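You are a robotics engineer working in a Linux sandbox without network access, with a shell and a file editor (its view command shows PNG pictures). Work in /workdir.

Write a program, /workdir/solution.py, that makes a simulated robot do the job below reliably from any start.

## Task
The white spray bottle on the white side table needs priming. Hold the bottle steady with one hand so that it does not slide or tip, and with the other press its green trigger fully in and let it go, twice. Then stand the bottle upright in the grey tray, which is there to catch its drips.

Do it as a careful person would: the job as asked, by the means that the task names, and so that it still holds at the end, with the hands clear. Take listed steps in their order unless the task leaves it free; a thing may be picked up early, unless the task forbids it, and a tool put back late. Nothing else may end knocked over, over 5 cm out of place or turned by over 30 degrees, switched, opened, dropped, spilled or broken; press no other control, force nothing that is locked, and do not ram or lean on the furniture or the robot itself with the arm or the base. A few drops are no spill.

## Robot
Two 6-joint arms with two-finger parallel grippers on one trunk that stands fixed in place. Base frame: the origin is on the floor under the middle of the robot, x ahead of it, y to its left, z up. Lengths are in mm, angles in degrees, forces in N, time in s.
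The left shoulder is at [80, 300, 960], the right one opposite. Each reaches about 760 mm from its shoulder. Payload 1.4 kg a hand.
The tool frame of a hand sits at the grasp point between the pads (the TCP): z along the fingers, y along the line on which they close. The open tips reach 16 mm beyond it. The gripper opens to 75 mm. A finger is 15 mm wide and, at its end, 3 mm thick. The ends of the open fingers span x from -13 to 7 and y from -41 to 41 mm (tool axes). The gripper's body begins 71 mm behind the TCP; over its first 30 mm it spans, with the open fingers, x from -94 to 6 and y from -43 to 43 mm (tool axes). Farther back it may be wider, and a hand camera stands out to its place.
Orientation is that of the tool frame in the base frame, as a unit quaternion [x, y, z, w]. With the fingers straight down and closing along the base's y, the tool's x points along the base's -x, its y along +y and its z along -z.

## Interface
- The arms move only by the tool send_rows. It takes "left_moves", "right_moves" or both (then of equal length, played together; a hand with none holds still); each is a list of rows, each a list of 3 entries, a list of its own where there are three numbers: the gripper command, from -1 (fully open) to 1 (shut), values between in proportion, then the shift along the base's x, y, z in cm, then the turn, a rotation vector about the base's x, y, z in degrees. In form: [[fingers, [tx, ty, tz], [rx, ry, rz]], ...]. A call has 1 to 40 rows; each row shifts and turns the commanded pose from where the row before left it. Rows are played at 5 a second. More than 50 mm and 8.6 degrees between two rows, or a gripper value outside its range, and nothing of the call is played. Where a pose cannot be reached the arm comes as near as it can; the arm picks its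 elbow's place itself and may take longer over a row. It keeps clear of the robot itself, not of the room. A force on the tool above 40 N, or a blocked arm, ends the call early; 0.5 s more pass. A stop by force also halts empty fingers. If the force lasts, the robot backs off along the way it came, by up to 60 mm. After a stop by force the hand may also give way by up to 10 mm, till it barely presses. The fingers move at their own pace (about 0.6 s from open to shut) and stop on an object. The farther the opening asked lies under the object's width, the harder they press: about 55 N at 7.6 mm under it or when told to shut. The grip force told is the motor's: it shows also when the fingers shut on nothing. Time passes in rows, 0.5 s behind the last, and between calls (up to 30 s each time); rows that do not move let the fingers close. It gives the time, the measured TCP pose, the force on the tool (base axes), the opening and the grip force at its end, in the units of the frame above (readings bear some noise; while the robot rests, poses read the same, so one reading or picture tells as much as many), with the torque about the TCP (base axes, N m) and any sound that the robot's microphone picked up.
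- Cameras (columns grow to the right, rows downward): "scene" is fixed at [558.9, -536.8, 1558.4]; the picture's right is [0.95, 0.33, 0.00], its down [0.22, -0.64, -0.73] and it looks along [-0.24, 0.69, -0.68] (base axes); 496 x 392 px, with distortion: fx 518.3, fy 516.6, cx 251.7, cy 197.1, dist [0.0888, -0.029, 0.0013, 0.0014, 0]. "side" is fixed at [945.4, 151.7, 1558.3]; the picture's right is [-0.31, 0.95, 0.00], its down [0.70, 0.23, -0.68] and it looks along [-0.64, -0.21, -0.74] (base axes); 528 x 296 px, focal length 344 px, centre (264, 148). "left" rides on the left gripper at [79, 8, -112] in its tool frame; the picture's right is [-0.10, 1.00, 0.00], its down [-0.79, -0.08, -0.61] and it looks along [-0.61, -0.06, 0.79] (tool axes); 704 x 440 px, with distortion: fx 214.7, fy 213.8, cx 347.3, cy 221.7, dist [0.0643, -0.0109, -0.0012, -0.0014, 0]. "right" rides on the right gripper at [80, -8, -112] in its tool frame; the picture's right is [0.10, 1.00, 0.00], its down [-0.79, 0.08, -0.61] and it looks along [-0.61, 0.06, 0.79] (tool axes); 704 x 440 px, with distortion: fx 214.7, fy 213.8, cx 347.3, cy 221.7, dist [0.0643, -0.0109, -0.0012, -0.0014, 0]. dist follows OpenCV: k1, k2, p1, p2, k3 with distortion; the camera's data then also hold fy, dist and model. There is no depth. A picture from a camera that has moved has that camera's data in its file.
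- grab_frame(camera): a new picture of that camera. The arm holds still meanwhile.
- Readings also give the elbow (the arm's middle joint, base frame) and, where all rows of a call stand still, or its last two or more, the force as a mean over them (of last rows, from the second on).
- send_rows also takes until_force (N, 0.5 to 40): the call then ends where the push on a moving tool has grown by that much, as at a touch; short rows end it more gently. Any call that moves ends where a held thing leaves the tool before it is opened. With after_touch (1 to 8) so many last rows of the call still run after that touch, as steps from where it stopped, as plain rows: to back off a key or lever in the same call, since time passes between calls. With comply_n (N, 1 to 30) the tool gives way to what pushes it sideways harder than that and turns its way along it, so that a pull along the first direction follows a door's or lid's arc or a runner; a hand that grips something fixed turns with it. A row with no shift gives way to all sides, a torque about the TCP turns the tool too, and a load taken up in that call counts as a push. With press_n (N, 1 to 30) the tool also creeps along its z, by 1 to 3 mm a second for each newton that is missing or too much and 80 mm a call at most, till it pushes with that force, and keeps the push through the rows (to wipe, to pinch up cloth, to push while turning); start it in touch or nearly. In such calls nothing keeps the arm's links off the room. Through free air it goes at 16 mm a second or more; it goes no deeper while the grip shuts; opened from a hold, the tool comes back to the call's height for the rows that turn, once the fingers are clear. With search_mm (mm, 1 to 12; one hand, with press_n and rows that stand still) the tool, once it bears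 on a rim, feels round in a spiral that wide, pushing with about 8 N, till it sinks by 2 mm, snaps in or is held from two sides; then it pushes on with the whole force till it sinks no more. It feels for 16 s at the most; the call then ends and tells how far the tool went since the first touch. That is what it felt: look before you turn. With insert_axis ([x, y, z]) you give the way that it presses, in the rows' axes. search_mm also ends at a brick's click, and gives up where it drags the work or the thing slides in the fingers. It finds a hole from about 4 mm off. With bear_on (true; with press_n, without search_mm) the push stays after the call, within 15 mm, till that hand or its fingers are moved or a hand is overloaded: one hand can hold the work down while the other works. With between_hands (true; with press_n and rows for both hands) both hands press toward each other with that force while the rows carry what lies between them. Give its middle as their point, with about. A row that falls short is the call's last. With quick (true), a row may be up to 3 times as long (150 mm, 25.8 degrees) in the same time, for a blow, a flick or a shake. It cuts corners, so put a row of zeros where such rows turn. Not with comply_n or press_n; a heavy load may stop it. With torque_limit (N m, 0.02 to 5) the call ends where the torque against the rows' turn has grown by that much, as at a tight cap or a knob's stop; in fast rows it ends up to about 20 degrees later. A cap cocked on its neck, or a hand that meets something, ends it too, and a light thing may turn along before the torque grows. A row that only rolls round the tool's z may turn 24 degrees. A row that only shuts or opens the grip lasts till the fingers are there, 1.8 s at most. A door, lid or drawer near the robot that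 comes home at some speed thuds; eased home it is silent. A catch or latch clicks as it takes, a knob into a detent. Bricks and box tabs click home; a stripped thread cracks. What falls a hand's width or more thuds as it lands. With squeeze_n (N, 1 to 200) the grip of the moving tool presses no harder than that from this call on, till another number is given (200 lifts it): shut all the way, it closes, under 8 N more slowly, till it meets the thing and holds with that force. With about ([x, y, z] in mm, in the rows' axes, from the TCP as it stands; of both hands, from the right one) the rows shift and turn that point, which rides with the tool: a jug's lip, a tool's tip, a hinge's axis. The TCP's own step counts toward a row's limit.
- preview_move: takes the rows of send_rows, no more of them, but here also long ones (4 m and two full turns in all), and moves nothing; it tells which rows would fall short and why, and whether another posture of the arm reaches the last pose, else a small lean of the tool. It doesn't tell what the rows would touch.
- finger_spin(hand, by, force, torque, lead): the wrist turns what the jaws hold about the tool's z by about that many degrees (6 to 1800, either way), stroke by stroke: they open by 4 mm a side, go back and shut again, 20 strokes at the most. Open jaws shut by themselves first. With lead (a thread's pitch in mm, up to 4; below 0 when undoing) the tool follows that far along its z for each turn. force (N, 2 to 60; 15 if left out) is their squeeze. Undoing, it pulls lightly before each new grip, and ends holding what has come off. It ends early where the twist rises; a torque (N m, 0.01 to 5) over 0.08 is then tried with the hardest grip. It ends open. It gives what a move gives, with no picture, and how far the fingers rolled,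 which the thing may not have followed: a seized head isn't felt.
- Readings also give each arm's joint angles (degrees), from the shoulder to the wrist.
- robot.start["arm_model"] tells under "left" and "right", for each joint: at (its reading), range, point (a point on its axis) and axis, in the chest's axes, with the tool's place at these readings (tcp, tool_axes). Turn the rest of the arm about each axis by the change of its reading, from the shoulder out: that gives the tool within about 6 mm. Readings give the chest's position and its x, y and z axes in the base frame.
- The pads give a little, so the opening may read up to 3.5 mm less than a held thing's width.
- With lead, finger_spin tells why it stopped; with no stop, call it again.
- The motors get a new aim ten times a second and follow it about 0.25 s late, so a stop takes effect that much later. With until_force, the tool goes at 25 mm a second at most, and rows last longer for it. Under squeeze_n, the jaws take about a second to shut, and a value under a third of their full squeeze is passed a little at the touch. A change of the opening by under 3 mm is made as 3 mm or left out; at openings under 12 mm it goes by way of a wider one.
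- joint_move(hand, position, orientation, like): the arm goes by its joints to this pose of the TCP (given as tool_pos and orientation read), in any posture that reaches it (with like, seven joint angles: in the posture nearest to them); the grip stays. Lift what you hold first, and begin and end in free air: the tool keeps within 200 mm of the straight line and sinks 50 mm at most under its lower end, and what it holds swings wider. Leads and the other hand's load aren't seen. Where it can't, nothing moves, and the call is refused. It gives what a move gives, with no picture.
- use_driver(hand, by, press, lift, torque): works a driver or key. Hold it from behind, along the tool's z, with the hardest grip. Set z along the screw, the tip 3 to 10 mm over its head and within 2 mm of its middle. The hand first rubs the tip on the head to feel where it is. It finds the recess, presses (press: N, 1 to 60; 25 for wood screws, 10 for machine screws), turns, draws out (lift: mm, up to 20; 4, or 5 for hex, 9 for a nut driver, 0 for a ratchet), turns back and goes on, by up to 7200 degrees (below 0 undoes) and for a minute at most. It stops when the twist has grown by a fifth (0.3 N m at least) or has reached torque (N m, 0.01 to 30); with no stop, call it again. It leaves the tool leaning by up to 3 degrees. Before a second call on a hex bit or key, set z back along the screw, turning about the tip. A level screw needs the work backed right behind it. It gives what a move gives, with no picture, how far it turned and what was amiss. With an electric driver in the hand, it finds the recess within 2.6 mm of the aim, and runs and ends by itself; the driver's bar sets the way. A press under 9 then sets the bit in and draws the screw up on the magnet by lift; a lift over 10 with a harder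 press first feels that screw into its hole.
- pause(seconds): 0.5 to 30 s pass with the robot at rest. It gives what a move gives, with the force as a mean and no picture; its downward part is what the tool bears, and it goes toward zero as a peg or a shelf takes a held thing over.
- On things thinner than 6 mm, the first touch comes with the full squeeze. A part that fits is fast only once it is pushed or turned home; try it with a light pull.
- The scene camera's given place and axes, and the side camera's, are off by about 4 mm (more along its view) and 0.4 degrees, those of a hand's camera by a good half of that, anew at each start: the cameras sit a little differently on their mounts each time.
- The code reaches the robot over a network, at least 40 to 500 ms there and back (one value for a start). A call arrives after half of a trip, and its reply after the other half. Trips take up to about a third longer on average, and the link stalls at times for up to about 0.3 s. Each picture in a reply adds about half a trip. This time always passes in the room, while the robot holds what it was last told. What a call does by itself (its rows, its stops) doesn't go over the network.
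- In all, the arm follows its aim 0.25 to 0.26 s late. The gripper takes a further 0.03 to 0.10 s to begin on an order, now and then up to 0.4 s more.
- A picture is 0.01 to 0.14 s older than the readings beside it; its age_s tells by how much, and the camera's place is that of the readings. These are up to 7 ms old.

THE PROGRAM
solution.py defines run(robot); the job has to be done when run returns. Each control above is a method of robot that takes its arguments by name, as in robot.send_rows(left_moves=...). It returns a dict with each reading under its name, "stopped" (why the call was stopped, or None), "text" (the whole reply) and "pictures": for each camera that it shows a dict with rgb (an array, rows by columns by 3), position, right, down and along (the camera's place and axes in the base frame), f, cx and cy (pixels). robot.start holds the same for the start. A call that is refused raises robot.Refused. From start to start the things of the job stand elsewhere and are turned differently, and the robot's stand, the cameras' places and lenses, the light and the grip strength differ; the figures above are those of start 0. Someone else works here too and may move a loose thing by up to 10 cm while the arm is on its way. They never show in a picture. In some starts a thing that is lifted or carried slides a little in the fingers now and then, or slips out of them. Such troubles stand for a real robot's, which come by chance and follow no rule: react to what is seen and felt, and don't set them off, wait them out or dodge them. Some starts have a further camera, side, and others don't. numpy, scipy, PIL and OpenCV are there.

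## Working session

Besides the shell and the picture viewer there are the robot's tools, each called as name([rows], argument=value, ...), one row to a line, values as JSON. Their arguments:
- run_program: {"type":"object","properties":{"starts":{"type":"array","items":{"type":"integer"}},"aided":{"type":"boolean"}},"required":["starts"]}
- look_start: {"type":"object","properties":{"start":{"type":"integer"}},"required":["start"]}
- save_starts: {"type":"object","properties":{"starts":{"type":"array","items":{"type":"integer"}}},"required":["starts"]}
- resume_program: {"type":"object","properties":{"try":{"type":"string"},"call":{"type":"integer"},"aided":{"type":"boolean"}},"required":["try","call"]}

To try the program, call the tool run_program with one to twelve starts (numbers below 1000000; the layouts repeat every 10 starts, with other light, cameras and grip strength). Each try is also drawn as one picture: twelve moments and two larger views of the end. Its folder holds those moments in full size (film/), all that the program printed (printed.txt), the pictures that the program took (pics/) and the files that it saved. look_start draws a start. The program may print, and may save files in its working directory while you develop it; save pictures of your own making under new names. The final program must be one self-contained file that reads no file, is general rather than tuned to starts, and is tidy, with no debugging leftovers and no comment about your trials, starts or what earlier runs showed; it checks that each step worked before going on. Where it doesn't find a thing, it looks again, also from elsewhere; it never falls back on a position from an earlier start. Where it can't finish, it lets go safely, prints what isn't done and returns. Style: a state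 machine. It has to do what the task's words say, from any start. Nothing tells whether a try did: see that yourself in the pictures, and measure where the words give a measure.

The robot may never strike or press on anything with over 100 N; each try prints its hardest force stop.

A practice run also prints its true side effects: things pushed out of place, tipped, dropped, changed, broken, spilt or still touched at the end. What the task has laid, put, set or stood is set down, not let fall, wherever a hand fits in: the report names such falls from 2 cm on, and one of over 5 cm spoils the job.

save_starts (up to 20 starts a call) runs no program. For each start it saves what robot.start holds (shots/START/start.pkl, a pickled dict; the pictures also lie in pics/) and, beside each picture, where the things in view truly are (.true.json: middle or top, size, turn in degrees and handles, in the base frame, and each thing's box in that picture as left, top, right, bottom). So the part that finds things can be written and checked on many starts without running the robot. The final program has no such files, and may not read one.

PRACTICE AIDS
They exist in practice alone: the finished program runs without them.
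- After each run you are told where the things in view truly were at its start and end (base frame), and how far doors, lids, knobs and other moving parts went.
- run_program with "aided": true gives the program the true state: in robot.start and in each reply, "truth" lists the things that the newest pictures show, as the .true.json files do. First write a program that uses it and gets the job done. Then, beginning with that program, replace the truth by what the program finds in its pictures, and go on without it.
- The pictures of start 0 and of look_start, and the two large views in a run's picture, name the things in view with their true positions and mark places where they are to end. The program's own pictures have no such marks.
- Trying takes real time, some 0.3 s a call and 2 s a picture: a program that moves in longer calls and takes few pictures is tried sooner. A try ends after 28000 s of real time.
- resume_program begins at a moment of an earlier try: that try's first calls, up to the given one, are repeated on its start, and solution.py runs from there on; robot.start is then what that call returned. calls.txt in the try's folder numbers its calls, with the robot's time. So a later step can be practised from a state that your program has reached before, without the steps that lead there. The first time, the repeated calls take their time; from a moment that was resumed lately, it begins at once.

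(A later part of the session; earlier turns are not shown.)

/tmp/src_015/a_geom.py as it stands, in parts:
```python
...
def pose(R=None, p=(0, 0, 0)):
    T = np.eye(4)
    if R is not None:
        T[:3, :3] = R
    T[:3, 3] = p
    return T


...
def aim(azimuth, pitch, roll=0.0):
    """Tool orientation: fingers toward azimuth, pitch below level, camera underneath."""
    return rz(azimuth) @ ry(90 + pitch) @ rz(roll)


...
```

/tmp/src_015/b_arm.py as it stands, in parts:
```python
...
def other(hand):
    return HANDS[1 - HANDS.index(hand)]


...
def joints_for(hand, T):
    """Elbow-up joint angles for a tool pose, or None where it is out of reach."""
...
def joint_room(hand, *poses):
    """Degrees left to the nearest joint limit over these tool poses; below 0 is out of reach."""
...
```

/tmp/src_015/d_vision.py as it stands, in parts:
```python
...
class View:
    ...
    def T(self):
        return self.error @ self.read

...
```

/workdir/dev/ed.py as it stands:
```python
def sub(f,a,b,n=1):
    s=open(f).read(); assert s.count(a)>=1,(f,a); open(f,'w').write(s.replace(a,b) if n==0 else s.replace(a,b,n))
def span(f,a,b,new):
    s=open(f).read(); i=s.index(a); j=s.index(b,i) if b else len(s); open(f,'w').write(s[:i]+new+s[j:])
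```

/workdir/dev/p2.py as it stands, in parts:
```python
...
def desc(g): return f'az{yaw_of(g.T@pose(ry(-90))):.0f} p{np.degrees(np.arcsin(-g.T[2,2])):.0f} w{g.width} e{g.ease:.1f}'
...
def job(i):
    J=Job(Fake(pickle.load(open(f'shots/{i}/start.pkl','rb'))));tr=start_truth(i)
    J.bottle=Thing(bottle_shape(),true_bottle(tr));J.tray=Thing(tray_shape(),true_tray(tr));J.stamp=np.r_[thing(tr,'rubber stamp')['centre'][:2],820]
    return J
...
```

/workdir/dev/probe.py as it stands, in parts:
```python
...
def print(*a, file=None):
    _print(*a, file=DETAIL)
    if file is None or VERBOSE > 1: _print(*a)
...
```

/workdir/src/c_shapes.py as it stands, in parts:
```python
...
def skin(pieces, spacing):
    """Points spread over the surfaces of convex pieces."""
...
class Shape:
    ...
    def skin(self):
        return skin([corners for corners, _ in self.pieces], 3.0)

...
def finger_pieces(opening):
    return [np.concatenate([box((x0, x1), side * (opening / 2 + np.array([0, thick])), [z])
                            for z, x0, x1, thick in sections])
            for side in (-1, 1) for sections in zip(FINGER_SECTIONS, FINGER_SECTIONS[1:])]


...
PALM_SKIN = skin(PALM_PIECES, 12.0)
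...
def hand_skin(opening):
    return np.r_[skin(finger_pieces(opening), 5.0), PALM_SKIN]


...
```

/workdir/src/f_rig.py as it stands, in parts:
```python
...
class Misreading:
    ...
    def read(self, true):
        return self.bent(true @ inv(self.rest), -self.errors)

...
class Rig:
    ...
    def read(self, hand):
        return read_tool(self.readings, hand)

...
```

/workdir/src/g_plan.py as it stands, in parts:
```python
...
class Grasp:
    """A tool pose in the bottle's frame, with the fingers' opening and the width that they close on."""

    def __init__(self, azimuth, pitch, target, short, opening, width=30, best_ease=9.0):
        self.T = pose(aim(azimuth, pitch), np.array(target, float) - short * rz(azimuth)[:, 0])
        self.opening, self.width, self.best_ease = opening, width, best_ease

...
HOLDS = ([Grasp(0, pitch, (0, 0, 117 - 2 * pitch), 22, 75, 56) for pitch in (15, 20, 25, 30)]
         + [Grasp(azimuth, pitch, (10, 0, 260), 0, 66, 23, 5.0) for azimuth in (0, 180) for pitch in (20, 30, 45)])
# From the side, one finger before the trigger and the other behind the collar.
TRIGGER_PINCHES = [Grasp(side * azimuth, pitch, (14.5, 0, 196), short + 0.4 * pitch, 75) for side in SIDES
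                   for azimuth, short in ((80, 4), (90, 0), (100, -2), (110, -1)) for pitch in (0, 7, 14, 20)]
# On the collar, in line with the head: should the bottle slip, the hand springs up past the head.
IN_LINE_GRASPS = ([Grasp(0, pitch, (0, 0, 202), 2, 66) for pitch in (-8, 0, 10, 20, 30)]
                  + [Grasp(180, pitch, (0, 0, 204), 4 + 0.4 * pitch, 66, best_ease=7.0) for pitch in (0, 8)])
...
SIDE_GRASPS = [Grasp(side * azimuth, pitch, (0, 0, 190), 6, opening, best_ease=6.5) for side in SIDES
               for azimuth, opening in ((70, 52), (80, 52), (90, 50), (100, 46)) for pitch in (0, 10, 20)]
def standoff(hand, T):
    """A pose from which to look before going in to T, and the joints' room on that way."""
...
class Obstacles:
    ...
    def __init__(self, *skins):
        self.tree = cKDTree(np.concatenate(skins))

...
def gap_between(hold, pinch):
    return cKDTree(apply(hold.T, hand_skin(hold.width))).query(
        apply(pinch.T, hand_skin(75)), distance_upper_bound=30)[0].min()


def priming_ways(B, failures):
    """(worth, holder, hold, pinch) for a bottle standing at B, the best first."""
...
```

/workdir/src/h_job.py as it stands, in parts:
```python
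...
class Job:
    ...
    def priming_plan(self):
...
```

```bash
cd /workdir && cat src/h_job.py
```

```text
# ---------------------------------------------------------------- the job

State = enum.Enum("State", "RAISE SURVEY PLAN HOLD REACH_TRIGGER PRESS LET_GO PICK LIFT CARRY AIM LOWER "
                           "WITHDRAW RECOVER GIVE_UP END")
PRESSES = 2
PRESSED_WIDTHS = (38.0, 55.0)  # of fingers that squeeze the trigger home against the collar
NECK_WIDTHS = (25.0, 37.0)
MOST_SETBACKS, MOST_PICKS, MOST_STEPS = 12, 10, 250


class Job:
    """The state machine: each state is a method that returns the next state or raises a Setback."""

    def __init__(self, robot):
        self.rig = Rig(robot)
        self.bottle = self.tray = self.stamp = None
        self.presses = self.picks = self.aims = self.setbacks = 0
        self.placed = False
        self.grasps = {}      # of the hands that are at the bottle, in the order they came
        self.failures = collections.Counter()  # of each hand with each grasp
        self.attempt = None   # the hand and grasp being tried
        self.plan = None      # what the next states carry out
        self.carrier = None   # the hand that has taken the bottle up
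        self.in_hand = None   # the bottle's pose in that hand
        self.origin = None    # where it stood before
        self.goal = None      # where it is to be set down

    def run(self):
        steps = {State.RAISE: self.raise_hands, State.SURVEY: self.survey, State.PLAN: self.make_plan,
                 State.HOLD: self.hold, State.REACH_TRIGGER: self.reach_trigger, State.PRESS: self.press,
                 State.LET_GO: self.let_go, State.PICK: self.pick, State.LIFT: self.lift,
                 State.CARRY: self.carry, State.AIM: self.take_aim, State.LOWER: self.lower,
                 State.WITHDRAW: self.withdraw, State.RECOVER: self.recover, State.GIVE_UP: self.give_up}
        state, count = State.RAISE, 0
        while state is not State.END:
            count += 1
            if count > MOST_STEPS or self.setbacks > MOST_SETBACKS:
                state = State.GIVE_UP
            try:
                state = steps[state]()
            except (Setback, self.rig.robot.Refused) as setback:
                print(f"{state.name}: {setback}")
                self.setbacks += 1
                self.failures[self.attempt] += 1
                state = State.RECOVER
        undone = [f"the trigger was pressed {self.presses} of {PRESSES} times"] * (self.presses < PRESSES) \
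            + ["the bottle isn't seen standing in the tray"] * (not self.placed)
        print("Not done: " + "; ".join(undone) if undone else "Done: the bottle is primed and stands in the tray.")

    # ---- looking

    def find_things(self, views):
        """Find the standing bottle, the tray and the stamp in these views."""
        found = find_bottle(views)
        if not found:
            return False
        self.bottle, kept = found
        self.rig.learn(kept)
        views = [view.behind(self.bottle) for view in updated(views, kept)]
        self.stamp = find_stamp(views)
        found = find_tray(views, self.tray, self.bottle)
        if found:
            self.tray = found[0]
        return bool(found)

    def sight(self, hand, *cameras):
        """Find the standing bottle anew in relation to a hand."""
        views = self.rig.look([hand, *cameras], apply(self.bottle.T, COLLAR))
        bottle = Thing(bottle_shape(), self.bottle.T, STANDING if cameras else NEARLY_KNOWN)
        kept = locate(views, bottle, [0, 40])
        if hand not in names(kept):
            raise Setback(f"the {hand} hand doesn't see the bottle where it stood")
        self.rig.learn(kept)
        self.bottle = bottle

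    def seen_trigger(self, hand):
        view, = self.rig.look([hand], apply(self.bottle.T, COLLAR))
        return trigger_angle(lock_on(view, self.bottle, [0, 20])[1], self.bottle)

    def in_fingers(self, view, drops):
        """The carried bottle as its own hand's camera shows it, having slid by about one of these drops."""
        sightings = []
        for drop in drops:
            bottle = Thing(bottle_shape(), self.carried() @ pose(p=-drop * UP))
            counts, locked = lock_on(view, bottle, [0, 28])
            if convincing(counts, bottle.shape):
                sightings.append((merit(counts, bottle.shape), view.error @ inv(locked.error) @ bottle.T))
        return max(sightings, key=lambda sighting: sighting[0])[1] if sightings else None

    def has_slid(self):
        """Whether the carrying hand's camera fails to show the bottle where it sat in the fingers."""
        view, = self.rig.look([self.carrier], self.carried()[:3, 3])
        seen = self.in_fingers(view, [0])
        return seen is None or norm(apply(seen, COLLAR) - apply(self.carried(), COLLAR)) > 5

    def watch(self):
        """Find the carried bottle and the tray in the same pictures. Returns whether both are seen."""
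        rig, hand = self.rig, self.carrier
        views = rig.look([*rig.fixed_cameras, other(hand), hand], self.carried()[:3, 3])
        seen = self.in_fingers(views[-1], [0, 45])
        bottle = Thing(bottle_shape(), self.carried() if seen is None else seen, LOOSE)
        distant = [view.behind(bottle) for view in views[:-1]]
        tray, tray_views = find_tray(distant, self.tray, bottle) or (self.tray, [])
        bottle_views = locate(updated(views, tray_views, FITTED_DOUBT), bottle, [0, 30])
        if not set(names(bottle_views)) - {hand}:
            return False
        views = [view for view in views if view.name in names(tray_views + bottle_views)]
        things = [bottle] + [tray] * bool(tray_views)
        fitted = updated(views, tray_views + bottle_views)
        fit(fitted, things, (3, 2.5, 2.5), [thing.T for thing in things] + [view.error for view in views])
        rig.learn(fitted)
        self.bottle, self.tray, self.in_hand = bottle, tray, inv(rig.tool(hand)) @ bottle.T
        return bool(tray_views)

    # ---- choosing ways

    def surroundings(self, *skins):
        if self.tray:
            skins += (apply(self.tray.T, self.tray.shape.skin),)
        if self.stamp is not None:
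            skins += (STAMP_SKIN + self.stamp,)
        return Obstacles(*skins)

    def free_stops(self, start):
        """Poses in which the bottle can stand on the table, at start or on the way to the tray."""
        here, there = start[:3, 3], self.tray.T[:3, 3]
        stops = [pose(rz(yaw_of(start) + turn), (*(here + share * (there - here))[:2], TABLE_TOP))
                 for share in (0, 0.3, 0.6) for turn in range(0, 360, 15)]
        things = self.surroundings().tree
        return [B for B in stops if things.query(apply(B, BOTTLE_BASE))[0].min() > 15 and norm(B[:3, 3] - there) > 70]

    def free_carry(self, hand, in_hand, start, goal, around):
        """The bottle's poses on a free way from above start to above goal, or None."""
        path = carry_path(hand, in_hand, start, goal, self.tray.T)
        if path and around.clearance(np.concatenate([apply(B, BOTTLE_BASE) for B in path])) > 10 \
                and around.admit(hand, goal @ inv(in_hand), 60) \
                and all(around.of_arm(hand, B @ inv(in_hand), 30) > 15 for B in path[::2]):
            return path
        return None

    def priming_plan(self):
        B, around = self.bottle.T, self.surroundings()
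        for _, holder, hold, pinch in priming_ways(B, self.failures)[:150]:
            if around.admit(holder, B @ hold.T, hold.opening):
                arm = arm_skin(holder, joints_for(holder, B @ hold.T), hold.width)
                if self.surroundings(arm).admit(other(holder), B @ pinch.T, pinch.opening):
                    return holder, hold, pinch
        return None

    def carrying_plan(self, goals, costs):
        B, around = self.bottle.T, self.surroundings()
        for hand, grasp, goal in first_moves(B, self.free_stops(B), goals, costs, self.failures):
            if around.admit(hand, B @ grasp.T, grasp.opening) and self.free_carry(hand, inv(grasp.T), B, goal, around):
                return hand, grasp, goal
        raise Setback("no way to carry the bottle is within reach")

    def way_to(self, goal):
        around = self.surroundings(self.rig.skin(other(self.carrier)))
        return self.free_carry(self.carrier, self.in_hand, self.carried(), goal, around)

    # ---- moving

    def travel(self, hand, T):
        """Take an empty hand to T through free air."""
        rig = self.rig
        if not within(rig.tool(hand), T, 40, 12):
            skins = [apply(self.bottle.T, self.bottle.shape.skin)] if self.bottle else []
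            path = route(hand, rig.tool(hand), T, rig.opening[hand], self.surroundings(rig.skin(other(hand)), *skins))
            if path is None:
                raise Setback(f"the {hand} hand has no free way")
            rig.follow(hand, path)

    def approach(self, hand, grasp):
        """Bring an open hand in to a grasp, looking again at each stage."""
        rig, planned, self.attempt = self.rig, self.bottle.T, (hand, grasp)
        rig.opening[hand] = grasp.opening
        self.travel(hand, standoff(hand, planned @ grasp.T)[0])
        self.sight(hand, *rig.fixed_cameras)
        if not within(self.bottle.T, planned, 20, 8):
            raise Setback("the bottle isn't where it stood")
        self.grasps[hand] = grasp
        for back, mm in ((75, 15), (40, 8), (0, 6)):
            rig.settle(hand, backed(self.bottle.T @ grasp.T, back), mm)
            expected = inv(self.bottle.T) @ rig.tool(hand)
            self.sight(hand)
            if not within(inv(self.bottle.T) @ rig.tool(hand), expected, 18, 9):
                raise Setback("the bottle has shifted before the hand")
        rig.settle(hand, self.bottle.T @ grasp.T, 5)

    def post_watcher(self, hand):
        """Bring the free hand's camera to where it sees the goal, out of the carrying arm's way."""
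        rig, watcher = self.rig, other(hand)
        path = carry_path(hand, self.in_hand, self.bottle.T, self.goal, self.tray.T) or [self.bottle.T]
        poses = path[::3] + [self.goal]
        tools = [B @ inv(self.in_hand) for B in poses]
        postures = [joints_for(hand, T) for T in tools + [standoff(hand, tools[-1])[0]]]
        arms = [arm_skin(hand, q, 60) for q in postures if q is not None]
        swept = self.surroundings(*arms, *[apply(B, self.bottle.shape.skin[::7]) for B in poses])
        options = vantages(watcher, self.goal[:3, 3], cKDTree(np.concatenate(arms[-2:])), rig.fixed_cameras["scene"])
        for T in options + [lookout[watcher] for lookout in LOOKOUTS]:
            if swept.of_arm(watcher, T, FULL_OPENING) > 55:
                return self.travel(watcher, T)
        raise Setback("the free hand has no place out of the way")

    def carried(self):
        return self.rig.tool(self.carrier) @ self.in_hand

    def convey(self, path):
        """Lead the carried bottle from where it is along these poses."""
        tools = [B @ inv(self.in_hand) for B in [self.carried()] + path]
        self.rig.convey(self.carrier, tools, apply(self.in_hand, BOTTLE_MASS_CENTRE))

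    def bring(self, B, mm, tries=3):
        """Bring the carried bottle straight to B, making up for what the soft arm falls short by."""
        for _ in range(tries):
            if not within(self.carried(), B, 2.5, 1.5):
                self.convey(between(self.carried(), B, mm)[1:])

    def check_hold(self):
        holder, hold, _ = self.plan
        if abs(self.rig.width(holder) - hold.width) > 7 or not self.rig.holds(holder):
            raise Setback("the bottle isn't held")

    # ---- the states

    def raise_hands(self):
        for hand in HANDS:
            self.rig.line(hand, pose(aim(0, 42), (380, self.rig.tool(hand)[1, 3], 1160)), 30)
        return State.SURVEY

    def survey(self):
        for lookout in LOOKOUTS:
            for hand in HANDS:
                self.rig.opening[hand] = FULL_OPENING
                self.travel(hand, lookout[hand])
            if self.find_things(self.rig.look([*self.rig.fixed_cameras, *HANDS], np.array([560, 0, TABLE_TOP]))):
                return State.PLAN
        raise Setback("the standing bottle or the tray isn't found")

    def make_plan(self):
        self.placed = in_tray(self.bottle.T, self.tray.T)
        if self.presses < PRESSES:
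            self.plan = self.priming_plan()
            if self.plan:
                return State.HOLD
            goals = [B for B in self.free_stops(self.bottle.T) if not within(B, self.bottle.T, 20, 10)]
            costs = np.array([5 / max([way[0] for way in priming_ways(B, {})], default=0.01) for B in goals])
        elif self.placed:
            return State.END
        else:
            goals, costs = tray_poses(self.tray.T)
        if not goals or self.picks >= MOST_PICKS:
            return State.GIVE_UP
        self.plan = self.carrying_plan(goals, costs)
        return State.PICK

    def hold(self):
        holder, hold, _ = self.plan
        self.approach(holder, hold)
        self.rig.grip(holder, 0)
        self.check_hold()
        return State.REACH_TRIGGER

    def reach_trigger(self):
        holder, _, pinch = self.plan
        self.approach(other(holder), pinch)
        return State.PRESS

    def press(self):
        hand = other(self.plan[0])
        self.check_hold()
        self.rig.grip(hand, 0)
        angle = self.seen_trigger(hand)
        felt = PRESSED_WIDTHS[0] < self.rig.width(hand) < PRESSED_WIDTHS[1]
        if not (felt if angle is None else angle >= TRIGGER_TRAVEL - (6 if felt else 0)):
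            raise Setback("the trigger didn't go fully in")
        self.presses += 1
        return State.LET_GO

    def let_go(self):
        hand = other(self.plan[0])
        self.rig.grip(hand, FULL_OPENING)
        for _ in range(2):
            self.rig.settle(hand, self.bottle.T @ self.plan[2].T, 5)
            self.sight(hand)
            if (self.seen_trigger(hand) or 0) <= 2:
                return State.PRESS if self.presses < PRESSES else State.WITHDRAW
        raise Setback("the trigger didn't come back")

    def pick(self):
        rig = self.rig
        hand, grasp, self.goal = self.plan
        self.picks, self.aims = self.picks + 1, 0
        self.approach(hand, grasp)
        rig.grip(hand, 0)
        if not (rig.holds(hand) and NECK_WIDTHS[0] < rig.width(hand) < NECK_WIDTHS[1]):
            raise Setback("the fingers didn't close on the neck")
        self.origin, self.in_hand = self.bottle.T, inv(rig.tool(hand)) @ self.bottle.T
        self.post_watcher(hand)
        self.carrier, self.attempt = hand, None
        return State.LIFT

    def lift(self):
        above = borne(self.carried(), self.tray.T)
        self.rig.bear(self.carrier, apply(self.in_hand, BOTTLE_MASS_CENTRE))
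        self.bring(above, 14)
        return State.AIM

    def take_aim(self):
        """Look at the carried bottle and the tray, and choose between carrying on and setting down."""
        tray = self.tray.T
        for_tray = in_tray(self.goal, tray)
        if not (self.watch() or self.watch()) and for_tray:
            raise Setback("the carried bottle or the tray isn't seen")
        if for_tray:
            half_turns = round(wrap(yaw_of(tray) - yaw_of(self.tray.T)) / 180)
            self.goal = self.tray.T @ pose(rz(180 * half_turns)) @ inv(tray) @ self.goal
        elif self.surroundings().tree.query(apply(self.goal, BOTTLE_BASE))[0].min() < 8:
            raise Setback("the place to set the bottle down isn't free")
        above = borne(self.goal, self.tray.T)
        if not within(self.carried(), above, 25, 12):
            self.aims = 0
            return State.CARRY
        self.aims += 1
        if within(self.carried(), above, *((4, 2.5) if for_tray else (12, 4))):
            return State.LOWER
        if self.aims > 3:
            if tilt_of(self.carried()) < 5 and (not for_tray or base_margin(self.carried(), self.tray.T) > 4):
                return State.LOWER
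            raise Setback("the bottle doesn't come to rest over its place")
        self.bring(above, 10)
        return State.AIM

    def carry(self):
        """Go on toward the goal; look again on having risen before the tray, or where the bottle slides."""
        path = self.way_to(self.goal)
        if path is None:
            raise Setback("the way to set the bottle down isn't free")
        self.bring(path[0], 12, tries=2)
        for before, B in zip(path, path[1:]):
            rising = B[2, 3] > before[2, 3]
            self.bring(B, 30, tries=3 if rising or B is path[-1] else 1)
            if rising or self.has_slid():
                break
        return State.AIM

    def lower(self):
        for height, tries in ((27, 3), (12, 2), (-3, 1)):
            if self.carried()[2, 3] > self.goal[2, 3] + height:
                self.bring(shifted(self.goal, height * UP), 7, tries)
        self.rig.bear(self.carrier, None)
        self.watch()
        if self.carried()[2, 3] - self.goal[2, 3] > 9 or tilt_of(self.carried()) > 7:
            raise Setback("the bottle doesn't stand flat")
        self.carrier = None
        return State.WITHDRAW

    def withdraw(self):
        rig = self.rig
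        for hand in reversed(list(self.grasps)):
            rig.grip(hand, self.grasps[hand].opening)
            T = rig.tool(hand)
            rig.line(hand, backed(T, 40), 8)
            rig.line(hand, backed(T, 75), 12)
            del self.grasps[hand]
            rig.line(hand, standoff(hand, T)[0], 20)
            self.travel(hand, LOOKOUTS[0][hand])
        return State.SURVEY

    def recover(self):
        """With the bottle in the hand, take it back to the table; else clear the hands and look again."""
        rig, hand = self.rig, self.carrier
        rig.pause()
        if not (hand and rig.holds(hand)):
            self.carrier = None
            rig.command.clear()
            return State.WITHDRAW
        self.watch()
        if hand not in rig.command or self.carried()[2, 3] < TABLE_TOP + 6:
            return State.LIFT
        stops = sorted(self.free_stops(self.origin), key=lambda B: norm(departure(B, self.carried(), B[:3, 3])))
        self.goal = next(filter(self.way_to, stops), None)
        return State.GIVE_UP if self.goal is None else State.CARRY

    def give_up(self):
        """Set down what is carried where it stood before, and take the hands away."""
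        rig, hand = self.rig, self.carrier
        with contextlib.suppress(Setback, rig.robot.Refused):
            if hand and rig.holds(hand):
                rig.bear(hand, apply(self.in_hand, BOTTLE_MASS_CENTRE))
                for B in (upright(self.carried(), OVER_RIM), upright(self.origin, OVER_RIM), self.origin):
                    self.bring(B, 12)
                rig.bear(hand, None)
        with contextlib.suppress(Setback, rig.robot.Refused):
            self.withdraw()
        return State.END


def run(robot):
    Job(robot).run()
```

```bash
cd /workdir && cat dev/probe.py dev/p2.py dev/g3.py dev/s1.py dev/ed.py dev/base.py
```

```text
# ======== development probe (never part of the final program)
import pickle, time, traceback
np.set_printoptions(precision=1, suppress=True, linewidth=200)
import io
LOG = []; DETAIL = io.StringIO(); _print = print
def print(*a, file=None):
    _print(*a, file=DETAIL)
    if file is None or VERBOSE > 1: _print(*a)
def _thing(tr, n, key='centre'):
    l = [t for t in tr or [] if t['name'] == n and key in t]
    return l[0] if l else None
def _tb(tr):
    b = _thing(tr, 'spray bottle')
    if not b: return None
    R = rz(b['yaw'] + 180)
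    return pose(R, np.array(b['centre']) + R @ [-2.3, 0, -135])
def _desc(g): return f'az{yaw_of(g.T@pose(ry(-90))):.0f}/p{np.degrees(np.arcsin(-g.T[2,2])):.0f}/w{g.width}'
class _Spy:
    def __init__(s, r): s.r, s.start, s.Refused, s.last, s.n = r, r.start, r.Refused, r.start, 0
    def send_rows(s, **k):
        s.last = s.r.send_rows(**k); s.n += 1; return s.last
    def joint_move(s, **k):
        s.last = s.r.joint_move(**k); s.n += 1; return s.last
    def pause(s, **k):
        s.last = s.r.pause(**k); s.n += 1; return s.last
    def grab_frame(s, **k):
        r = s.r.grab_frame(**k); s.n += 1; c = k['camera']; J = s.job
        p = dict(r['pictures'][c]); p['jpg'] = cv2.imencode('.png', p.pop('rgb'))[1]
        LOG.append(dict(n=s.n, state=J._st, cam=c, pic=p, truth=r.get('truth'), r={a: b for a, b in J.rig.readings.items() if a not in ('pictures', 'text', 'truth')},
                        offset={h: inv(J.rig.read(h)) @ J.rig.tool(h) for h in HANDS}, camerr=dict(J.rig.camera_error), B=J.bottle and J.bottle.T, tray=J.tray and J.tray.T, in_hand=J.in_hand, carrier=J.carrier))
        if r.get('truth'): s.truth = r['truth']
        return r
def _tell(J, tag):
    tr = J.rig.robot.last.get('truth'); out = [f'#{J.rig.robot.n} {J.rig.readings["time"]:.0f}s', tag]
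    if J.bottle:
        B = J.carried() if J.carrier else J.bottle.T; out += ['B', B[:3, 3], f'{yaw_of(B):.0f} t{tilt_of(B):.1f}']
        b = _thing(tr, 'spray bottle')
        if b: out += ['| true', _tb(tr)[:3, 3], f'{wrap(b["yaw"]+180):.0f} t{b["tilt"]}']
        t = _thing(tr, 'spray bottle trigger', 'now')
        if t and t['now'] > .5: out += ['trig', t['now']]
        for h, g in J.grasps.items():
            G = B @ g.T
            out += ['|', h[0], apply(inv(G), J.rig.tool(h)[:3, 3]), rotvec((inv(G) @ J.rig.tool(h))[:3, :3]), f'w{J.rig.width(h)} f{J.rig.readings[h+"_finger_force"]}']
    print(*out, file=DETAIL)
def _wrap(name, after=None):
    f = getattr(Job, name)
    def g(J, *a, **k):
        if after is None: J._st = name
        r = f(J, *a, **k)
        if after: after(J, r, *a)
        else:
            if name == 'make_plan' and r in (State.HOLD, State.PICK):
                print(f'#{J.rig.robot.n} plan', J.plan[0], _desc(J.plan[1]), _desc(J.plan[2]) if r is State.HOLD else (J.plan[2][:3, 3], round(yaw_of(J.plan[2]))))
                print('   tray', J.tray.T[:2, 3], round(yaw_of(J.tray.T)), 'stamp', J.stamp, file=DETAIL)
            elif name not in ('raise_hands', 'make_plan'): _tell(J, name)
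        return r
    setattr(Job, name, g)
for _n in 'raise_hands survey make_plan hold reach_trigger press let_go pick lift carry take_aim lower withdraw recover give_up'.split(): _wrap(_n)
if VERBOSE:
    _wrap('sight', lambda J, r, h, *c: _tell(J, f'  sight {h[0]} dq {J.rig.misreading[h].errors} {J.rig.misreading[h].rest[:3,3]}'))
    _wrap('watch', lambda J, r: _tell(J, f'  watch tray {J.tray.T[:2,3]} {yaw_of(J.tray.T):.0f} F{J.rig.readings[J.carrier+"_wrist_force"]}'))
    _wrap('bring', lambda J, r, B, *a: _tell(J, f'  bring {B[:3,3]}'))
    _wrap('has_slid', lambda J, r: r and _tell(J, '  slid!'))
    _wrap('seen_trigger', lambda J, r, h: print('   angle', r, file=DETAIL))
def run(robot):
    spy = _Spy(robot); J = spy.job = Job(spy); J._st = ''; t = time.process_time()
    try: J.run()
    except Exception: print(traceback.format_exc())
    print('cpu', round(time.process_time() - t), 'pictures', len(LOG), 'setbacks', J.setbacks)
    pickle.dump(LOG, open('log.pkl', 'wb')); open('detail.txt', 'w').write(DETAIL.getvalue())
exec(open('/workdir/dev/base.py').read())
def desc(g): return f'az{yaw_of(g.T@pose(ry(-90))):.0f} p{np.degrees(np.arcsin(-g.T[2,2])):.0f} w{g.width} e{g.ease:.1f}'
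class Fake:
    Refused=KeyError
    def __init__(s,st): s.start=st
def job(i):
    J=Job(Fake(pickle.load(open(f'shots/{i}/start.pkl','rb'))));tr=start_truth(i)
    J.bottle=Thing(bottle_shape(),true_bottle(tr));J.tray=Thing(tray_shape(),true_tray(tr));J.stamp=np.r_[thing(tr,'rubber stamp')['centre'][:2],820]
    return J
if __name__=='__main__':
  print([round(joint_room(h,l[h])) for l in LOOKOUTS for h in HANDS])
  for i in range(10):
    J=job(i);t=time.time()
    H,hold,pinch=J.priming_plan()
    print(i,H,desc(hold),desc(pinch))
    for k in range(4):
        t=time.time();h,g,D=J.carrying_plan(*tray_poses(J.tray.T));J.in_hand=inv(g.T);J.goal=D;W=[]
        J.travel=lambda w,T:W.append((T[:3,3],round(yaw_of(T@pose(ry(-90)))),round(np.degrees(np.arcsin(-T[2,2])))))
        J.post_watcher(h)
        print('    carry',h,desc(g),D[:3,3],'askew',round(wrap(yaw_of(D)-yaw_of(J.tray.T),180)),'turn',round(wrap(yaw_of(D)-yaw_of(J.bottle.T))),[round(carrying_cost(h,g,x),2) for x in (J.bottle.T,D)],'hops',len(carry_path(h,J.in_hand,J.bottle.T,D,J.tray.T)),round(time.time()-t,1),'watcher',*W[0])
        J.bottle.T=D
        if in_tray(D,J.tray.T): break
exec(open('/workdir/dev/base.py').read())
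from scipy.optimize import minimize
def eqs(c): return ConvexHull(c).equations
F=finger_pieces(75);HULL=[eqs(np.concatenate(F[:5])),eqs(np.concatenate(F[5:]))]
S=skin([c for c,_ in bottle_shape().pieces],1.5);S=S[S[:,2]>140]
HS=skin([np.concatenate(F[:5]),np.concatenate(F[5:])],2.0);HS=HS[HS[:,2]>-45];tree=cKDTree(S)
face_v=np.array([(x,z) for z,x0,x1,_ in FINGER_SECTIONS[:3] for x in (x0,x1)]);face_h=np.array([(x,z) for z,x0,x1,_ in FINGER_SECTIONS for x in (x0,x1)])
def overlap(face,P):
    D=(face[:,None]-P[None,:,[0,2]][0][None]).reshape(-1,2) if False else (face[:,None,:]-P[None,:,:][:,:,[0,2]]).reshape(-1,2)
    return -eqs(D)[:,2].max()
trig=lambda a:apply(trigger_pose(a),slab(*TRIGGER_SLABS[1][1:]))
def metrics(T):
    I=inv(T);P=apply(I,S);P=P[P[:,2]>-45]
    sd=np.min([(P@E[:,:3].T+E[:,3]).max(1) for E in HULL],0);B=apply(T,P)
    horn=sd[(B[:,0]<-12)&(B[:,2]>227)].min();nozzle=sd[(B[:,0]>12)&(B[:,2]>240)].min();sh=sd[B[:,2]<186].min()
    lat=37.5-abs(P[(B[:,2]>186)&(B[:,2]<227)&(P[:,0]<9)][:,1]).max()
    ev=min(overlap(face_v,apply(I,trig(a))) for a in (0,20));eh=min(overlap(face_h,apply(I,trig(a))) for a in (0,20))
    rear=overlap(face_v,apply(I,np.array([[0,0,188],[0.1,0.1,228.],[.1,-.1,200]])))
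    return np.array([horn+1.5,nozzle+1.5,sh,lat,ev,eh,rear])
def G(az,p,x,z,short,roll=0): return pose(aim(az,p,roll),np.array([x,0,z])-short*rz(az)[:,0])
if __name__=='__main__':
  print('horn nozzle shoulder lateral | engage visual, hull, rear')
  for az,p,z,s in [(90,0,196,0),(90,14,196,5.6),(100,20,196,6)]: print('old',az,p,metrics(G(az,p,14.5,z,s)))
  for az in (80,90,100,110,120):
    for p in (-8,0,10,20):
      for useroll in (0,1):
        def f(x):
            m=metrics(G(az,p,*x[:3],x[3]*useroll));v=np.array([m[0],m[1],m[2],m[3]+1,(m[4]+m[5])/2-3,m[6]-1]);return np.log(np.exp(-v/1.0).sum())
        r=minimize(f,[14.5,190,0,0],method='Nelder-Mead',options=dict(maxfev=150,initial_simplex=np.array([14.5,190,0,0])+np.r_[np.zeros((1,4)),np.diag([2,4,3,5])]))
        print(az,p,r.x*[1,1,1,useroll],round(-r.fun,1),metrics(G(az,p,*r.x[:3],r.x[3]*useroll)))
"""replay of all logged approaches"""
exec(open('/workdir/dev/base.py').read())
class Replay:
    Refused=KeyError
    def __init__(s): s.start=dict(pictures={})
    def grab_frame(s,camera):
        e=s.g[camera];p=dict(e['pic']);p['rgb']=cv2.imdecode(p['jpg'],1);return dict(pictures={camera:p})
def job_at(e):
    R=Replay();J=Job(R);J.rig.readings=e['r'];J.bottle=Thing(bottle_shape(),e['B']);J.tray=Thing(tray_shape(),e['tray']);J.rig.camera_error=dict(e['camerr'])
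    for h in HANDS: J.rig.misreading[h].learn(J.rig.read(h),J.rig.read(h)@e['offset'][h])
    J.in_hand,J.carrier=e['in_hand'],e['carrier']
    return J
if __name__=='__main__':
  _lock=lock_on;C=[]
  def lock_on(v,t,s):
    r=_lock(v,t,s)
    if v.name in HANDS: C.append(r[0])
    return r
  allsh=[];jumps=[];fails=0
  for run in sys.argv[1:]:
    line=None
    for g in groups(load(run)):
        e=g[0];h=e['cam']
        if e['state'] not in('hold','reach_trigger','pick') or h not in HANDS: continue
        if len(g)>1 or line is None:
            if line: print(line)
            J=job_at(e);line=f"{run[2:3]}/{run[9:]} {e['state'][:4]}#{e['n']}".ljust(15)
        J.rig.readings=e['r'];J.rig.robot.g={x['cam']:x for x in g};T=inv(J.bottle.T)@J.rig.tool(h);C.clear()
        try: J.sight(h,*[x['cam'] for x in g[1:]]);ok=' '
        except (Setback,KeyError): ok='!';fails+=1
        d=departure(inv(J.bottle.T)@J.rig.tool(h),T,T[:3,3]);sh=C[0][0]/max(C[0][1],1);allsh.append(sh)
        if len(g)==1: jumps.append([norm(d[:3]),norm(d[3:])])
        line+=f'|{ok}{sh:.2f} {norm(d[:3]):4.1f}mm {norm(d[3:]):3.1f}'
    print(line)
  print('fails',fails,'share pct',np.percentile(allsh,[0,5,20,50])*100,'jumps',np.percentile(jumps,[50,90,100],axis=0))
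def sub(f,a,b,n=1):
    s=open(f).read(); assert s.count(a)>=1,(f,a); open(f,'w').write(s.replace(a,b) if n==0 else s.replace(a,b,n))
def span(f,a,b,new):
    s=open(f).read(); i=s.index(a); j=s.index(b,i) if b else len(s); open(f,'w').write(s[:i]+new+s[j:])
import sys,json,pickle,time,glob,os; sys.path.insert(0,'/workdir')
from mont import mont
for _f in ['/workdir/src/_head.py']+sorted(glob.glob('/workdir/src/[a-z]_*.py')): exec(compile(open(_f).read(),_f,'exec'))
np.set_printoptions(precision=1,suppress=True,linewidth=190)
def thing(tr,n,key='centre'): return [t for t in tr if t['name']==n and key in t][0]
def true_bottle(tr):
    b=thing(tr,'spray bottle');R=rz(b['yaw']+180)
    return pose(R,np.array(b['centre'])+R@[-2.3,0,-135])
def true_tray(tr):
    b=thing(tr,'housing tray');return pose(rz(b['yaw']),np.array(b['centre'])-[0,0,14])
def start_truth(i): return sum([json.load(open(f))['things'] for f in glob.glob(f'/workdir/shots/{i}/pics/*.true.json')],[])
def draw(view,things,S=3,flip=True,pad=12,full=False):
    os_=[Outline(view.behind(*things[:i]),t) for i,t in enumerate(things)];os_=[o for o in os_ if len(o)]
    q=np.concatenate([o.uv for o in os_]) if os_ and not full else np.array([[0,0],view.size])
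    lo=np.maximum(q.min(0)-pad,0).astype(int);hi=(q.max(0)+pad).astype(int)
    im=view.image[lo[1]:hi[1],lo[0]:hi[0],::-1].astype(np.uint8).copy()
    h=view.hidden[lo[1]:hi[1],lo[0]:hi[0]];im[(h>0)&(cv2.erode(h,np.ones((3,3),np.uint8))==0)]=(255,80,0)
    im=cv2.resize(im,None,fx=S,fy=S,interpolation=cv2.INTER_CUBIC)
    for o in os_:
        off,w=o.find(2.5)
        for u,ok in zip((o.uv-lo+.5)*S-.5,(abs(off)<1.3)&(w>.2)): cv2.circle(im,tuple(np.round(u).astype(int)),max(1,S//2),(0,0,255) if ok else (0,255,255),-1)
    return im[::-1,::-1].copy() if flip and view.name in HANDS else im
def tools(r): return {h:read_tool(r,h) for h in HANDS}

def load(run): return pickle.load(open(f'/workdir/runs/{run}/log.pkl','rb'))
def logged_view(e,point=None,learnt=True):
    p=dict(e['pic']);p['rgb']=cv2.imdecode(p['jpg'],1);v=View(e['cam'],p,e['r'])
    T={h:read_tool(e['r'],h)@(e['offset'][h] if learnt else np.eye(4)) for h in HANDS}
    if v.name in HANDS: v.error=T[v.name]@inv(v.tool)
    elif learnt and v.name in e['camerr']: v.error,v.doubt=e['camerr'][v.name],FITTED_DOUBT
    v.hide_robot(np.array([560,0,TABLE_TOP]) if point is None else point,T);return v
def groups(L):
    G=[]
    for e in L:
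        if G and e['n']==G[-1][-1]['n']+1 and e['cam'] not in [x['cam'] for x in G[-1]]: G[-1].append(e)
        else: G.append([e])
    return G
def fitw(ims,h=300): return np.hstack([cv2.resize(i,None,fx=h/i.shape[0],fy=h/i.shape[0],interpolation=cv2.INTER_AREA) for i in ims])
def stack(rows):
    w=max(r.shape[1] for r in rows);return np.vstack([np.pad(r,((0,0),(0,w-r.shape[1]),(0,0))) for r in rows])
```

```bash
cd /workdir && cat > dev/e1.py <<'EOF'
exec(open('/workdir/dev/ed.py').read())
sub('src/c_shapes.py','''    return np.r_[skin(finger_pieces(opening), 5.0), PALM_SKIN]''','''    fingers = np.reshape(finger_pieces(opening), (2, -1, 3))  # each touches as its convex hull
    return np.r_[skin(fingers, 5.0), PALM_SKIN]''')
sub('src/g_plan.py','''    def __init__(self, azimuth, pitch, target, short, opening, width=30, best_ease=9.0):
        self.T = pose(aim(azimuth, pitch), np.array''','''    def __init__(self, azimuth, pitch, target, short, opening, width=30, best_ease=9.0, roll=0.0):
        self.T = pose(aim(azimuth, pitch, roll), np.array''')
span('src/g_plan.py','TRIGGER_PINCHES = ','# On the collar, in line','''TRIGGER_PINCHES = [Grasp(side * azimuth, pitch, (x, 0, z), short, 75, best_ease=ease, roll=side * roll)
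                   for side in SIDES for azimuth, pitch, roll, x, z, short, ease in (
                       (90, -8, 0, 15.3, 197.5, 7, 5.4), (90, 0, -2, 15.5, 195.5, 7, 4.3),
                       (90, 10, -6, 16, 196.5, 10, 3.2), (100, -8, 1.5, 14.5, 195, 0, 6.5),
                       (100, 0, 2, 14.5, 193.6, 3, 6.3), (100, 10, 1.4, 14.7, 191.4, 5.4, 5.3),
                       (110, -8, 4.5, 13.1, 193, -1, 7.0), (110, 0, 6, 12.2, 192.9, 1, 7.0),
                       (110, 10, 10.7, 9.2, 189.1, 4, 6.0), (110, 20, 9.2, 11.9, 190.1, 7, 3.6))]
''')
EOF
python dev/e1.py && cat > dev/q1.py <<'EOF'
exec(open('/workdir/dev/p2.py').read().split("if __name__")[0])
for n,L in (('hold',HOLDS),('pinch',TRIGGER_PINCHES),('inline',IN_LINE_GRASPS),('side',SIDE_GRASPS)):
    print(n,[desc(g) for g in L])
for i in range(10):
    J=job(i);W=priming_ways(J.bottle.T,{});p=J.priming_plan()
    print(i,p and (p[0],desc(p[1]),desc(p[2])),'|',[(round(w[0],1),w[1][0],desc(w[2]),desc(w[3]),round(standoff(w[1],J.bottle.T@w[2].T)[1]),round(standoff(other(w[1]),J.bottle.T@w[3].T)[1]),round(gap_between(w[2],w[3]))) for w in W[:2]])
EOF
python dev/q1.py
```

```text
hold ['az0 p15 w56 e8.3', 'az0 p20 w56 e8.3', 'az0 p25 w56 e8.4', 'az0 p30 w56 e8.5', 'az0 p20 w23 e5.0', 'az0 p30 w23 e5.0', 'az0 p45 w23 e5.0', 'az180 p20 w23 e5.0', 'az180 p30 w23 e5.0', 'az180 p45 w23 e5.0']
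pinch ['az90 p-8 w30 e5.4', 'az90 p-0 w30 e4.3', 'az90 p10 w30 e3.2', 'az100 p-8 w30 e6.2', 'az100 p-0 w30 e6.0', 'az100 p10 w30 e5.3', 'az110 p-8 w30 e6.5', 'az110 p-0 w30 e6.2', 'az110 p10 w30 e5.7', 'az110 p20 w30 e3.3', 'az-90 p-8 w30 e5.4', 'az-90 p-0 w30 e4.3', 'az-90 p10 w30 e3.0', 'az-100 p-8 w30 e6.2', 'az-100 p-0 w30 e6.0', 'az-100 p10 w30 e5.3', 'az-110 p-8 w30 e6.5', 'az-110 p-0 w30 e6.2', 'az-110 p10 w30 e5.8', 'az-110 p20 w30 e3.3']
inline ['az0 p-8 w30 e9.0', 'az0 p-0 w30 e9.0', 'az0 p10 w30 e9.0', 'az0 p20 w30 e9.0', 'az0 p30 w30 e9.0', 'az180 p-0 w30 e7.0', 'az180 p8 w30 e7.0']
side ['az70 p-0 w30 e0.3', 'az70 p10 w30 e-0.1', 'az70 p20 w30 e-0.3', 'az80 p-0 w30 e0.6', 'az80 p10 w30 e0.2', 'az80 p20 w30 e-0.3', 'az90 p-0 w30 e5.0', 'az90 p10 w30 e0.4', 'az90 p20 w30 e0.1', 'az100 p-0 w30 e5.4', 'az100 p10 w30 e2.8', 'az100 p20 w30 e-0.1', 'az-70 p-0 w30 e0.3', 'az-70 p10 w30 e-0.1', 'az-70 p20 w30 e-0.3', 'az-80 p-0 w30 e0.6', 'az-80 p10 w30 e0.2', 'az-80 p20 w30 e-0.3', 'az-90 p-0 w30 e5.0', 'az-90 p10 w30 e0.4', 'az-90 p20 w30 e0.1', 'az-100 p-0 w30 e5.4', 'az-100 p10 w30 e2.6', 'az-100 p20 w30 e-0.3']
0 ('right', 'az0 p20 w23 e5.0', 'az-110 p-0 w30 e6.2') | [(np.float64(10.8), 'r', 'az0 p20 w23 e5.0', 'az-110 p-0 w30 e6.2', 50, 30, 17), (np.float64(10.8), 'r', 'az0 p30 w23 e5.0', 'az-110 p-0 w30 e6.2', 44, 30, 19)]
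1 ('right', 'az0 p30 w56 e8.5', 'az-90 p10 w30 e3.0') | [(np.float64(6.5), 'r', 'az0 p30 w56 e8.5', 'az-90 p10 w30 e3.0', 28, 12, 15), (np.float64(6.5), 'r', 'az0 p25 w56 e8.4', 'az-90 p10 w30 e3.0', 24, 12, 12)]
2 ('right', 'az0 p20 w56 e8.3', 'az-100 p10 w30 e5.3') | [(np.float64(10.9), 'r', 'az0 p20 w56 e8.3', 'az-100 p10 w30 e5.3', 31, 19, 15), (np.float64(10.9), 'r', 'az0 p15 w56 e8.3', 'az-100 p10 w30 e5.3', 27, 19, 21)]
3 ('right', 'az180 p30 w23 e5.0', 'az90 p-0 w30 e4.3') | [(np.float64(9.1), 'r', 'az180 p30 w23 e5.0', 'az90 p-0 w30 e4.3', 46, 22, 16), (np.float64(7.6), 'r', 'az180 p20 w23 e5.0', 'az90 p-0 w30 e4.3', 57, 22, 12)]
4 ('left', 'az0 p20 w23 e5.0', 'az90 p-0 w30 e4.3') | [(np.float64(8.0), 'l', 'az0 p20 w23 e5.0', 'az90 p-0 w30 e4.3', 55, 15, 15), (np.float64(8.0), 'l', 'az0 p30 w23 e5.0', 'az90 p-0 w30 e4.3', 44, 15, 19)]
5 ('right', 'az180 p30 w23 e5.0', 'az90 p-0 w30 e4.3') | [(9.4, 'r', 'az180 p30 w23 e5.0', 'az90 p-0 w30 e4.3', 34, 31, 16), (np.float64(7.7), 'r', 'az180 p20 w23 e5.0', 'az90 p-0 w30 e4.3', 40, 31, 12)]
6 ('right', 'az180 p30 w23 e5.0', 'az90 p-0 w30 e4.3') | [(np.float64(9.2), 'r', 'az180 p30 w23 e5.0', 'az90 p-0 w30 e4.3', 41, 25, 16), (np.float64(8.3), 'r', 'az180 p45 w23 e5.0', 'az110 p-0 w30 e6.2', 15, 33, 20)]
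7 ('right', 'az0 p30 w56 e8.5', 'az-90 p10 w30 e3.0') | [(np.float64(6.3), 'r', 'az0 p30 w56 e8.5', 'az-90 p10 w30 e3.0', 16, 13, 15), (np.float64(6.3), 'r', 'az0 p25 w56 e8.4', 'az-90 p10 w30 e3.0', 15, 13, 12)]
8 ('left', 'az0 p20 w23 e5.0', 'az90 p-0 w30 e4.3') | [(np.float64(8.9), 'l', 'az0 p20 w23 e5.0', 'az90 p-0 w30 e4.3', 49, 19, 15), (np.float64(8.9), 'l', 'az0 p30 w23 e5.0', 'az90 p-0 w30 e4.3', 42, 19, 19)]
9 ('right', 'az180 p30 w23 e5.0', 'az90 p-0 w30 e4.3') | [(np.float64(9.0), 'r', 'az180 p30 w23 e5.0', 'az90 p-0 w30 e4.3', 44, 21, 16), (np.float64(7.6), 'r', 'az180 p20 w23 e5.0', 'az90 p-0 w30 e4.3', 54, 21, 12)]
```

```bash
cd /workdir && cat > dev/q2.py <<'EOF'
exec(open('/workdir/dev/p2.py').read().split("if __name__")[0])
for i in (1,7,4):
    J=job(i);B=J.bottle.T
    for h,side in (('left',-1),('right',1)):
        print(i,h)
        for p in (-8,0,5,10,20):
            print('   p',p,[(az,round(joint_room(h,B@Grasp(side*az,p,(15,0,195),7,75).T)),round(standoff(h,B@Grasp(side*az,p,(15,0,195),7,75).T)[1])) for az in (70,75,80,85,90,100)], joints_for(h,B@Grasp(side*90,p,(15,0,195),7,75).T))
EOF
python dev/q2.py; sed -i 's/for az in (80,90,100,110,120):/for az in (70,75,80,85):/; s/for p in (-8,0,10,20):/for p in (-8,0,5,10):/; s/for useroll in (0,1):/for useroll in (1,):/' dev/g3.py; time python dev/g3.py
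```

```text
1 left
   p -8 [(70, 22, 11), (75, 21, 10), (80, 20, 6), (85, 18, 0), (90, 13, -11), (100, -8, -86)] [-33.7  45.1  93.4 -74.5  71.5 -24.9]
   p 0 [(70, 39, 26), (75, 33, 20), (80, 27, 17), (85, 21, 12), (90, 15, 6), (100, 4, -90)] [-34.2  37.6  92.  -39.6  72.8  -0. ]
   p 5 [(70, 40, 27), (75, 33, 21), (80, 28, 15), (85, 22, 13), (90, 16, 8), (100, 7, -90)] [-34.7  35.6  86.9 -16.4  71.6  15.3]
   p 10 [(70, 41, 30), (75, 35, 24), (80, 29, 19), (85, 24, 15), (90, 19, 12), (100, 11, -90)] [-35.3  35.6  79.9   3.8  69.2  27.6]
   p 20 [(70, 45, 37), (75, 40, 32), (80, 35, 28), (85, 30, 24), (90, 26, -1), (100, -2, -90)] [-37.   39.3  63.8  33.7  62.   43.2]
1 right
   p -8 [(70, 9, -5), (75, 6, -14), (80, 2, -26), (85, -3, -46), (90, -10, -72), (100, -44, -106)] [ -1.3  16.3 144.7 -98.4 -72.4  26.3]
   p 0 [(70, 22, 14), (75, 24, 18), (80, 27, 11), (85, 21, 5), (90, 15, -58), (100, 3, -62)] [ -0.5   2.7 141.8 -54.5 -73.5   0. ]
   p 5 [(70, 26, 15), (75, 29, 15), (80, 28, 13), (85, 22, 8), (90, 16, 4), (100, 6, -45)] [  0.4  -1.9 136.6 -28.4 -72.  -15.6]
   p 10 [(70, 31, 19), (75, 33, 14), (80, 30, 15), (85, 24, 12), (90, 19, 9), (100, 10, -30)] [  1.4  -3.4 130.5  -8.  -69.2 -27.6]
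   p 20 [(70, 41, 30), (75, 42, 26), (80, 36, 23), (85, 31, 22), (90, 27, 15), (100, 20, -16)] [  4.   -2.6 119.6  18.4 -61.3 -41.6]
7 left
   p -8 [(70, 18, 8), (75, 17, 6), (80, 16, 3), (85, 14, -3), (90, 10, -13), (100, -7, -53)] [-34.6  36.  109.1 -77.9  68.9 -21.4]
   p 0 [(70, 38, 28), (75, 36, 21), (80, 30, 15), (85, 24, 14), (90, 18, 8), (100, 7, -90)] [-35.1  28.5 107.1 -45.6  69.9  -0. ]
   p 5 [(70, 43, 30), (75, 37, 23), (80, 31, 17), (85, 25, 15), (90, 19, 10), (100, 9, -86)] [-35.7  25.9 102.8 -24.8  68.7  13. ]
   p 10 [(70, 45, 32), (75, 38, 25), (80, 32, 20), (85, 27, 16), (90, 22, 13), (100, 12, -86)] [-36.4  25.1  97.1  -6.4  66.5  23.9]
   p 20 [(70, 48, 39), (75, 43, 33), (80, 38, 29), (85, 33, 25), (90, 28, 21), (100, 21, -86)] [-38.2  26.8  84.3  21.7  59.8  38.6]
7 right
   p -8 [(70, 10, -2), (75, 7, -14), (80, 3, -29), (85, -2, -50), (90, -10, -78), (100, -41, -111)] [  2.4  10.3 152.3 -97.8 -70.9  24. ]
   p 0 [(70, 16, 9), (75, 18, 12), (80, 21, 11), (85, 23, 5), (90, 16, -58), (100, 5, -62)] [  3.3  -4.2 148.6 -54.4 -71.7   0. ]
   p 5 [(70, 21, 16), (75, 23, 14), (80, 25, 13), (85, 24, 8), (90, 18, 4), (100, 7, -43)] [  4.2  -9.  143.4 -29.5 -70.2 -14. ]
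   p 10 [(70, 25, 18), (75, 28, 19), (80, 30, 14), (85, 26, 12), (90, 21, 9), (100, 11, -27)] [  5.4 -10.7 137.5  -9.9 -67.4 -25.1]
   p 20 [(70, 36, 30), (75, 38, 25), (80, 39, 23), (85, 33, 21), (90, 28, 16), (100, 21, -13)] [  8.3  -9.9 126.7  15.9 -59.7 -38.5]
4 left
   p -8 [(70, 16, 0), (75, 13, -10), (80, 6, -28), (85, -6, -48), (90, -25, -90), (100, -90, -90)] [ -28.3   65.1   63.8 -113.    81.7  -74. ]
   p 0 [(70, 22, 13), (75, 17, 8), (80, 11, 2), (85, 6, -90), (90, 1, -90), (100, -90, -90)] [-28.8  43.   82.6 -35.6  87.2  -0. ]
   p 5 [(70, 23, 14), (75, 18, 9), (80, 13, 5), (85, 8, -86), (90, 4, -90), (100, -90, -90)] [-29.3  47.8  56.5  42.4  84.   56.5]
   p 10 [(70, 25, 15), (75, 20, 13), (80, 16, 9), (85, 12, -86), (90, 9, -90), (100, -90, -90)] [-29.9  53.8  40.9  64.1  79.3  68.4]
   p 20 [(70, 31, 25), (75, 27, 16), (80, 24, -86), (85, 21, -90), (90, -90, -90), (100, -90, -90)] None
4 right
   p -8 [(70, 13, 6), (75, 12, 5), (80, 11, 1), (85, 9, -3), (90, 7, -10), (100, 0, -35)] [  7.7  11.1 145.7 -81.1 -55.4  11.8]
   p 0 [(70, 25, 13), (75, 26, 15), (80, 28, 18), (85, 30, 16), (90, 32, 15), (100, 20, 7)] [  8.5   2.5 142.  -54.5 -55.5   0. ]
   p 5 [(70, 28, 18), (75, 30, 21), (80, 32, 24), (85, 34, 18), (90, 33, 17), (100, 21, 9)] [  9.2  -0.9 138.2 -38.7 -54.5  -7.1]
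   p 10 [(70, 33, 24), (75, 34, 27), (80, 36, 28), (85, 38, 22), (90, 35, 16), (100, 23, 13)] [ 10.1  -2.8 133.7 -24.3 -52.8 -13.4]
   p 20 [(70, 42, 38), (75, 44, 40), (80, 46, 37), (85, 46, 31), (90, 40, 27), (100, 30, 19)] [ 12.3  -3.  123.5  -0.1 -47.5 -23.4]
horn nozzle shoulder lateral | engage visual, hull, rear
old 90 0 [-0.3 11.3  7.9  5.5 13.  14.8 14.1]
old 90 14 [-3.2  9.8  7.5  5.5 10.4 11.9 10.8]
old 100 20 [ 0.7 -2.   6.8  4.9 12.8 14.4  7.7]
70 -8 [ 16.  196.4   5.6 -13.8] 1.9 [ 3.1 18.4  3.3  1.8  7.6  7.6 17. ]
70 0 [ 16.  201.5   7.2 -20.8] 1.0 [ 3.1 10.1  2.1  0.7  6.9  6.9 14.4]
70 5 [ 14.7 210.3   8.3 -25.2] 1.4 [ 2.6  3.1  3.2  1.9  6.   6.  12.4]
70 10 [ 15.1 207.1   9.3 -24. ] 0.7 [ 2.2  3.2  2.1  0.7  6.4  6.4 11.2]
75 -8 [ 16.6 197.4   8.  -11.9] 2.5 [ 3.9 19.5  3.6  2.8  7.5  7.5 13.6]
75 0 [ 16.7 197.2  10.  -14.6] 1.3 [ 2.4 15.7  2.8  1.6  6.3  6.3 10.4]
75 5 [ 16.6 196.8  11.5 -15.5] 0.6 [ 1.9 13.9  2.   0.8  5.4  5.5  8.7]
75 10 [ 14.4 209.5  12.  -24.8] 0.6 [2.3 2.7 2.2 0.7 5.8 5.8 7. ]
80 -8 [ 16.4 198.5   9.1  -8.1] 3.6 [ 5.2 19.9  4.8  3.8  8.1  8.5 10.9]
80 0 [ 16.7 198.3  11.1 -10.6] 2.6 [ 4.1 16.7  3.9  3.1  7.   7.1  7.9]
80 5 [ 16.8 198.3  12.3 -12.2] 1.9 [ 3.2 14.2  3.2  2.5  6.2  6.5  6.6]
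80 10 [ 15.8 204.5  13.3 -19.5] 0.8 [2.1 6.6 2.2 0.9 6.5 6.5 4.9]
85 -8 [ 16.8 200.8  10.5  -5.3] 4.8 [ 6.1 18.9  6.1  5.5  9.4  9.4  8. ]
85 0 [ 16.3 197.2   9.3  -7.1] 3.6 [ 5.  16.2  4.9  4.   7.7  8.6  8.2]
85 5 [ 16.2 195.9   9.8  -8.3] 2.8 [ 4.3 13.7  4.2  3.2  6.8  7.7  7.7]
85 10 [ 16.5 199.5  12.3 -11. ] 2.2 [3.5 9.7 3.5 3.  7.4 7.9 5. ]
real	0m54.025s
user	1m42.266s
sys	0m0.791s
```

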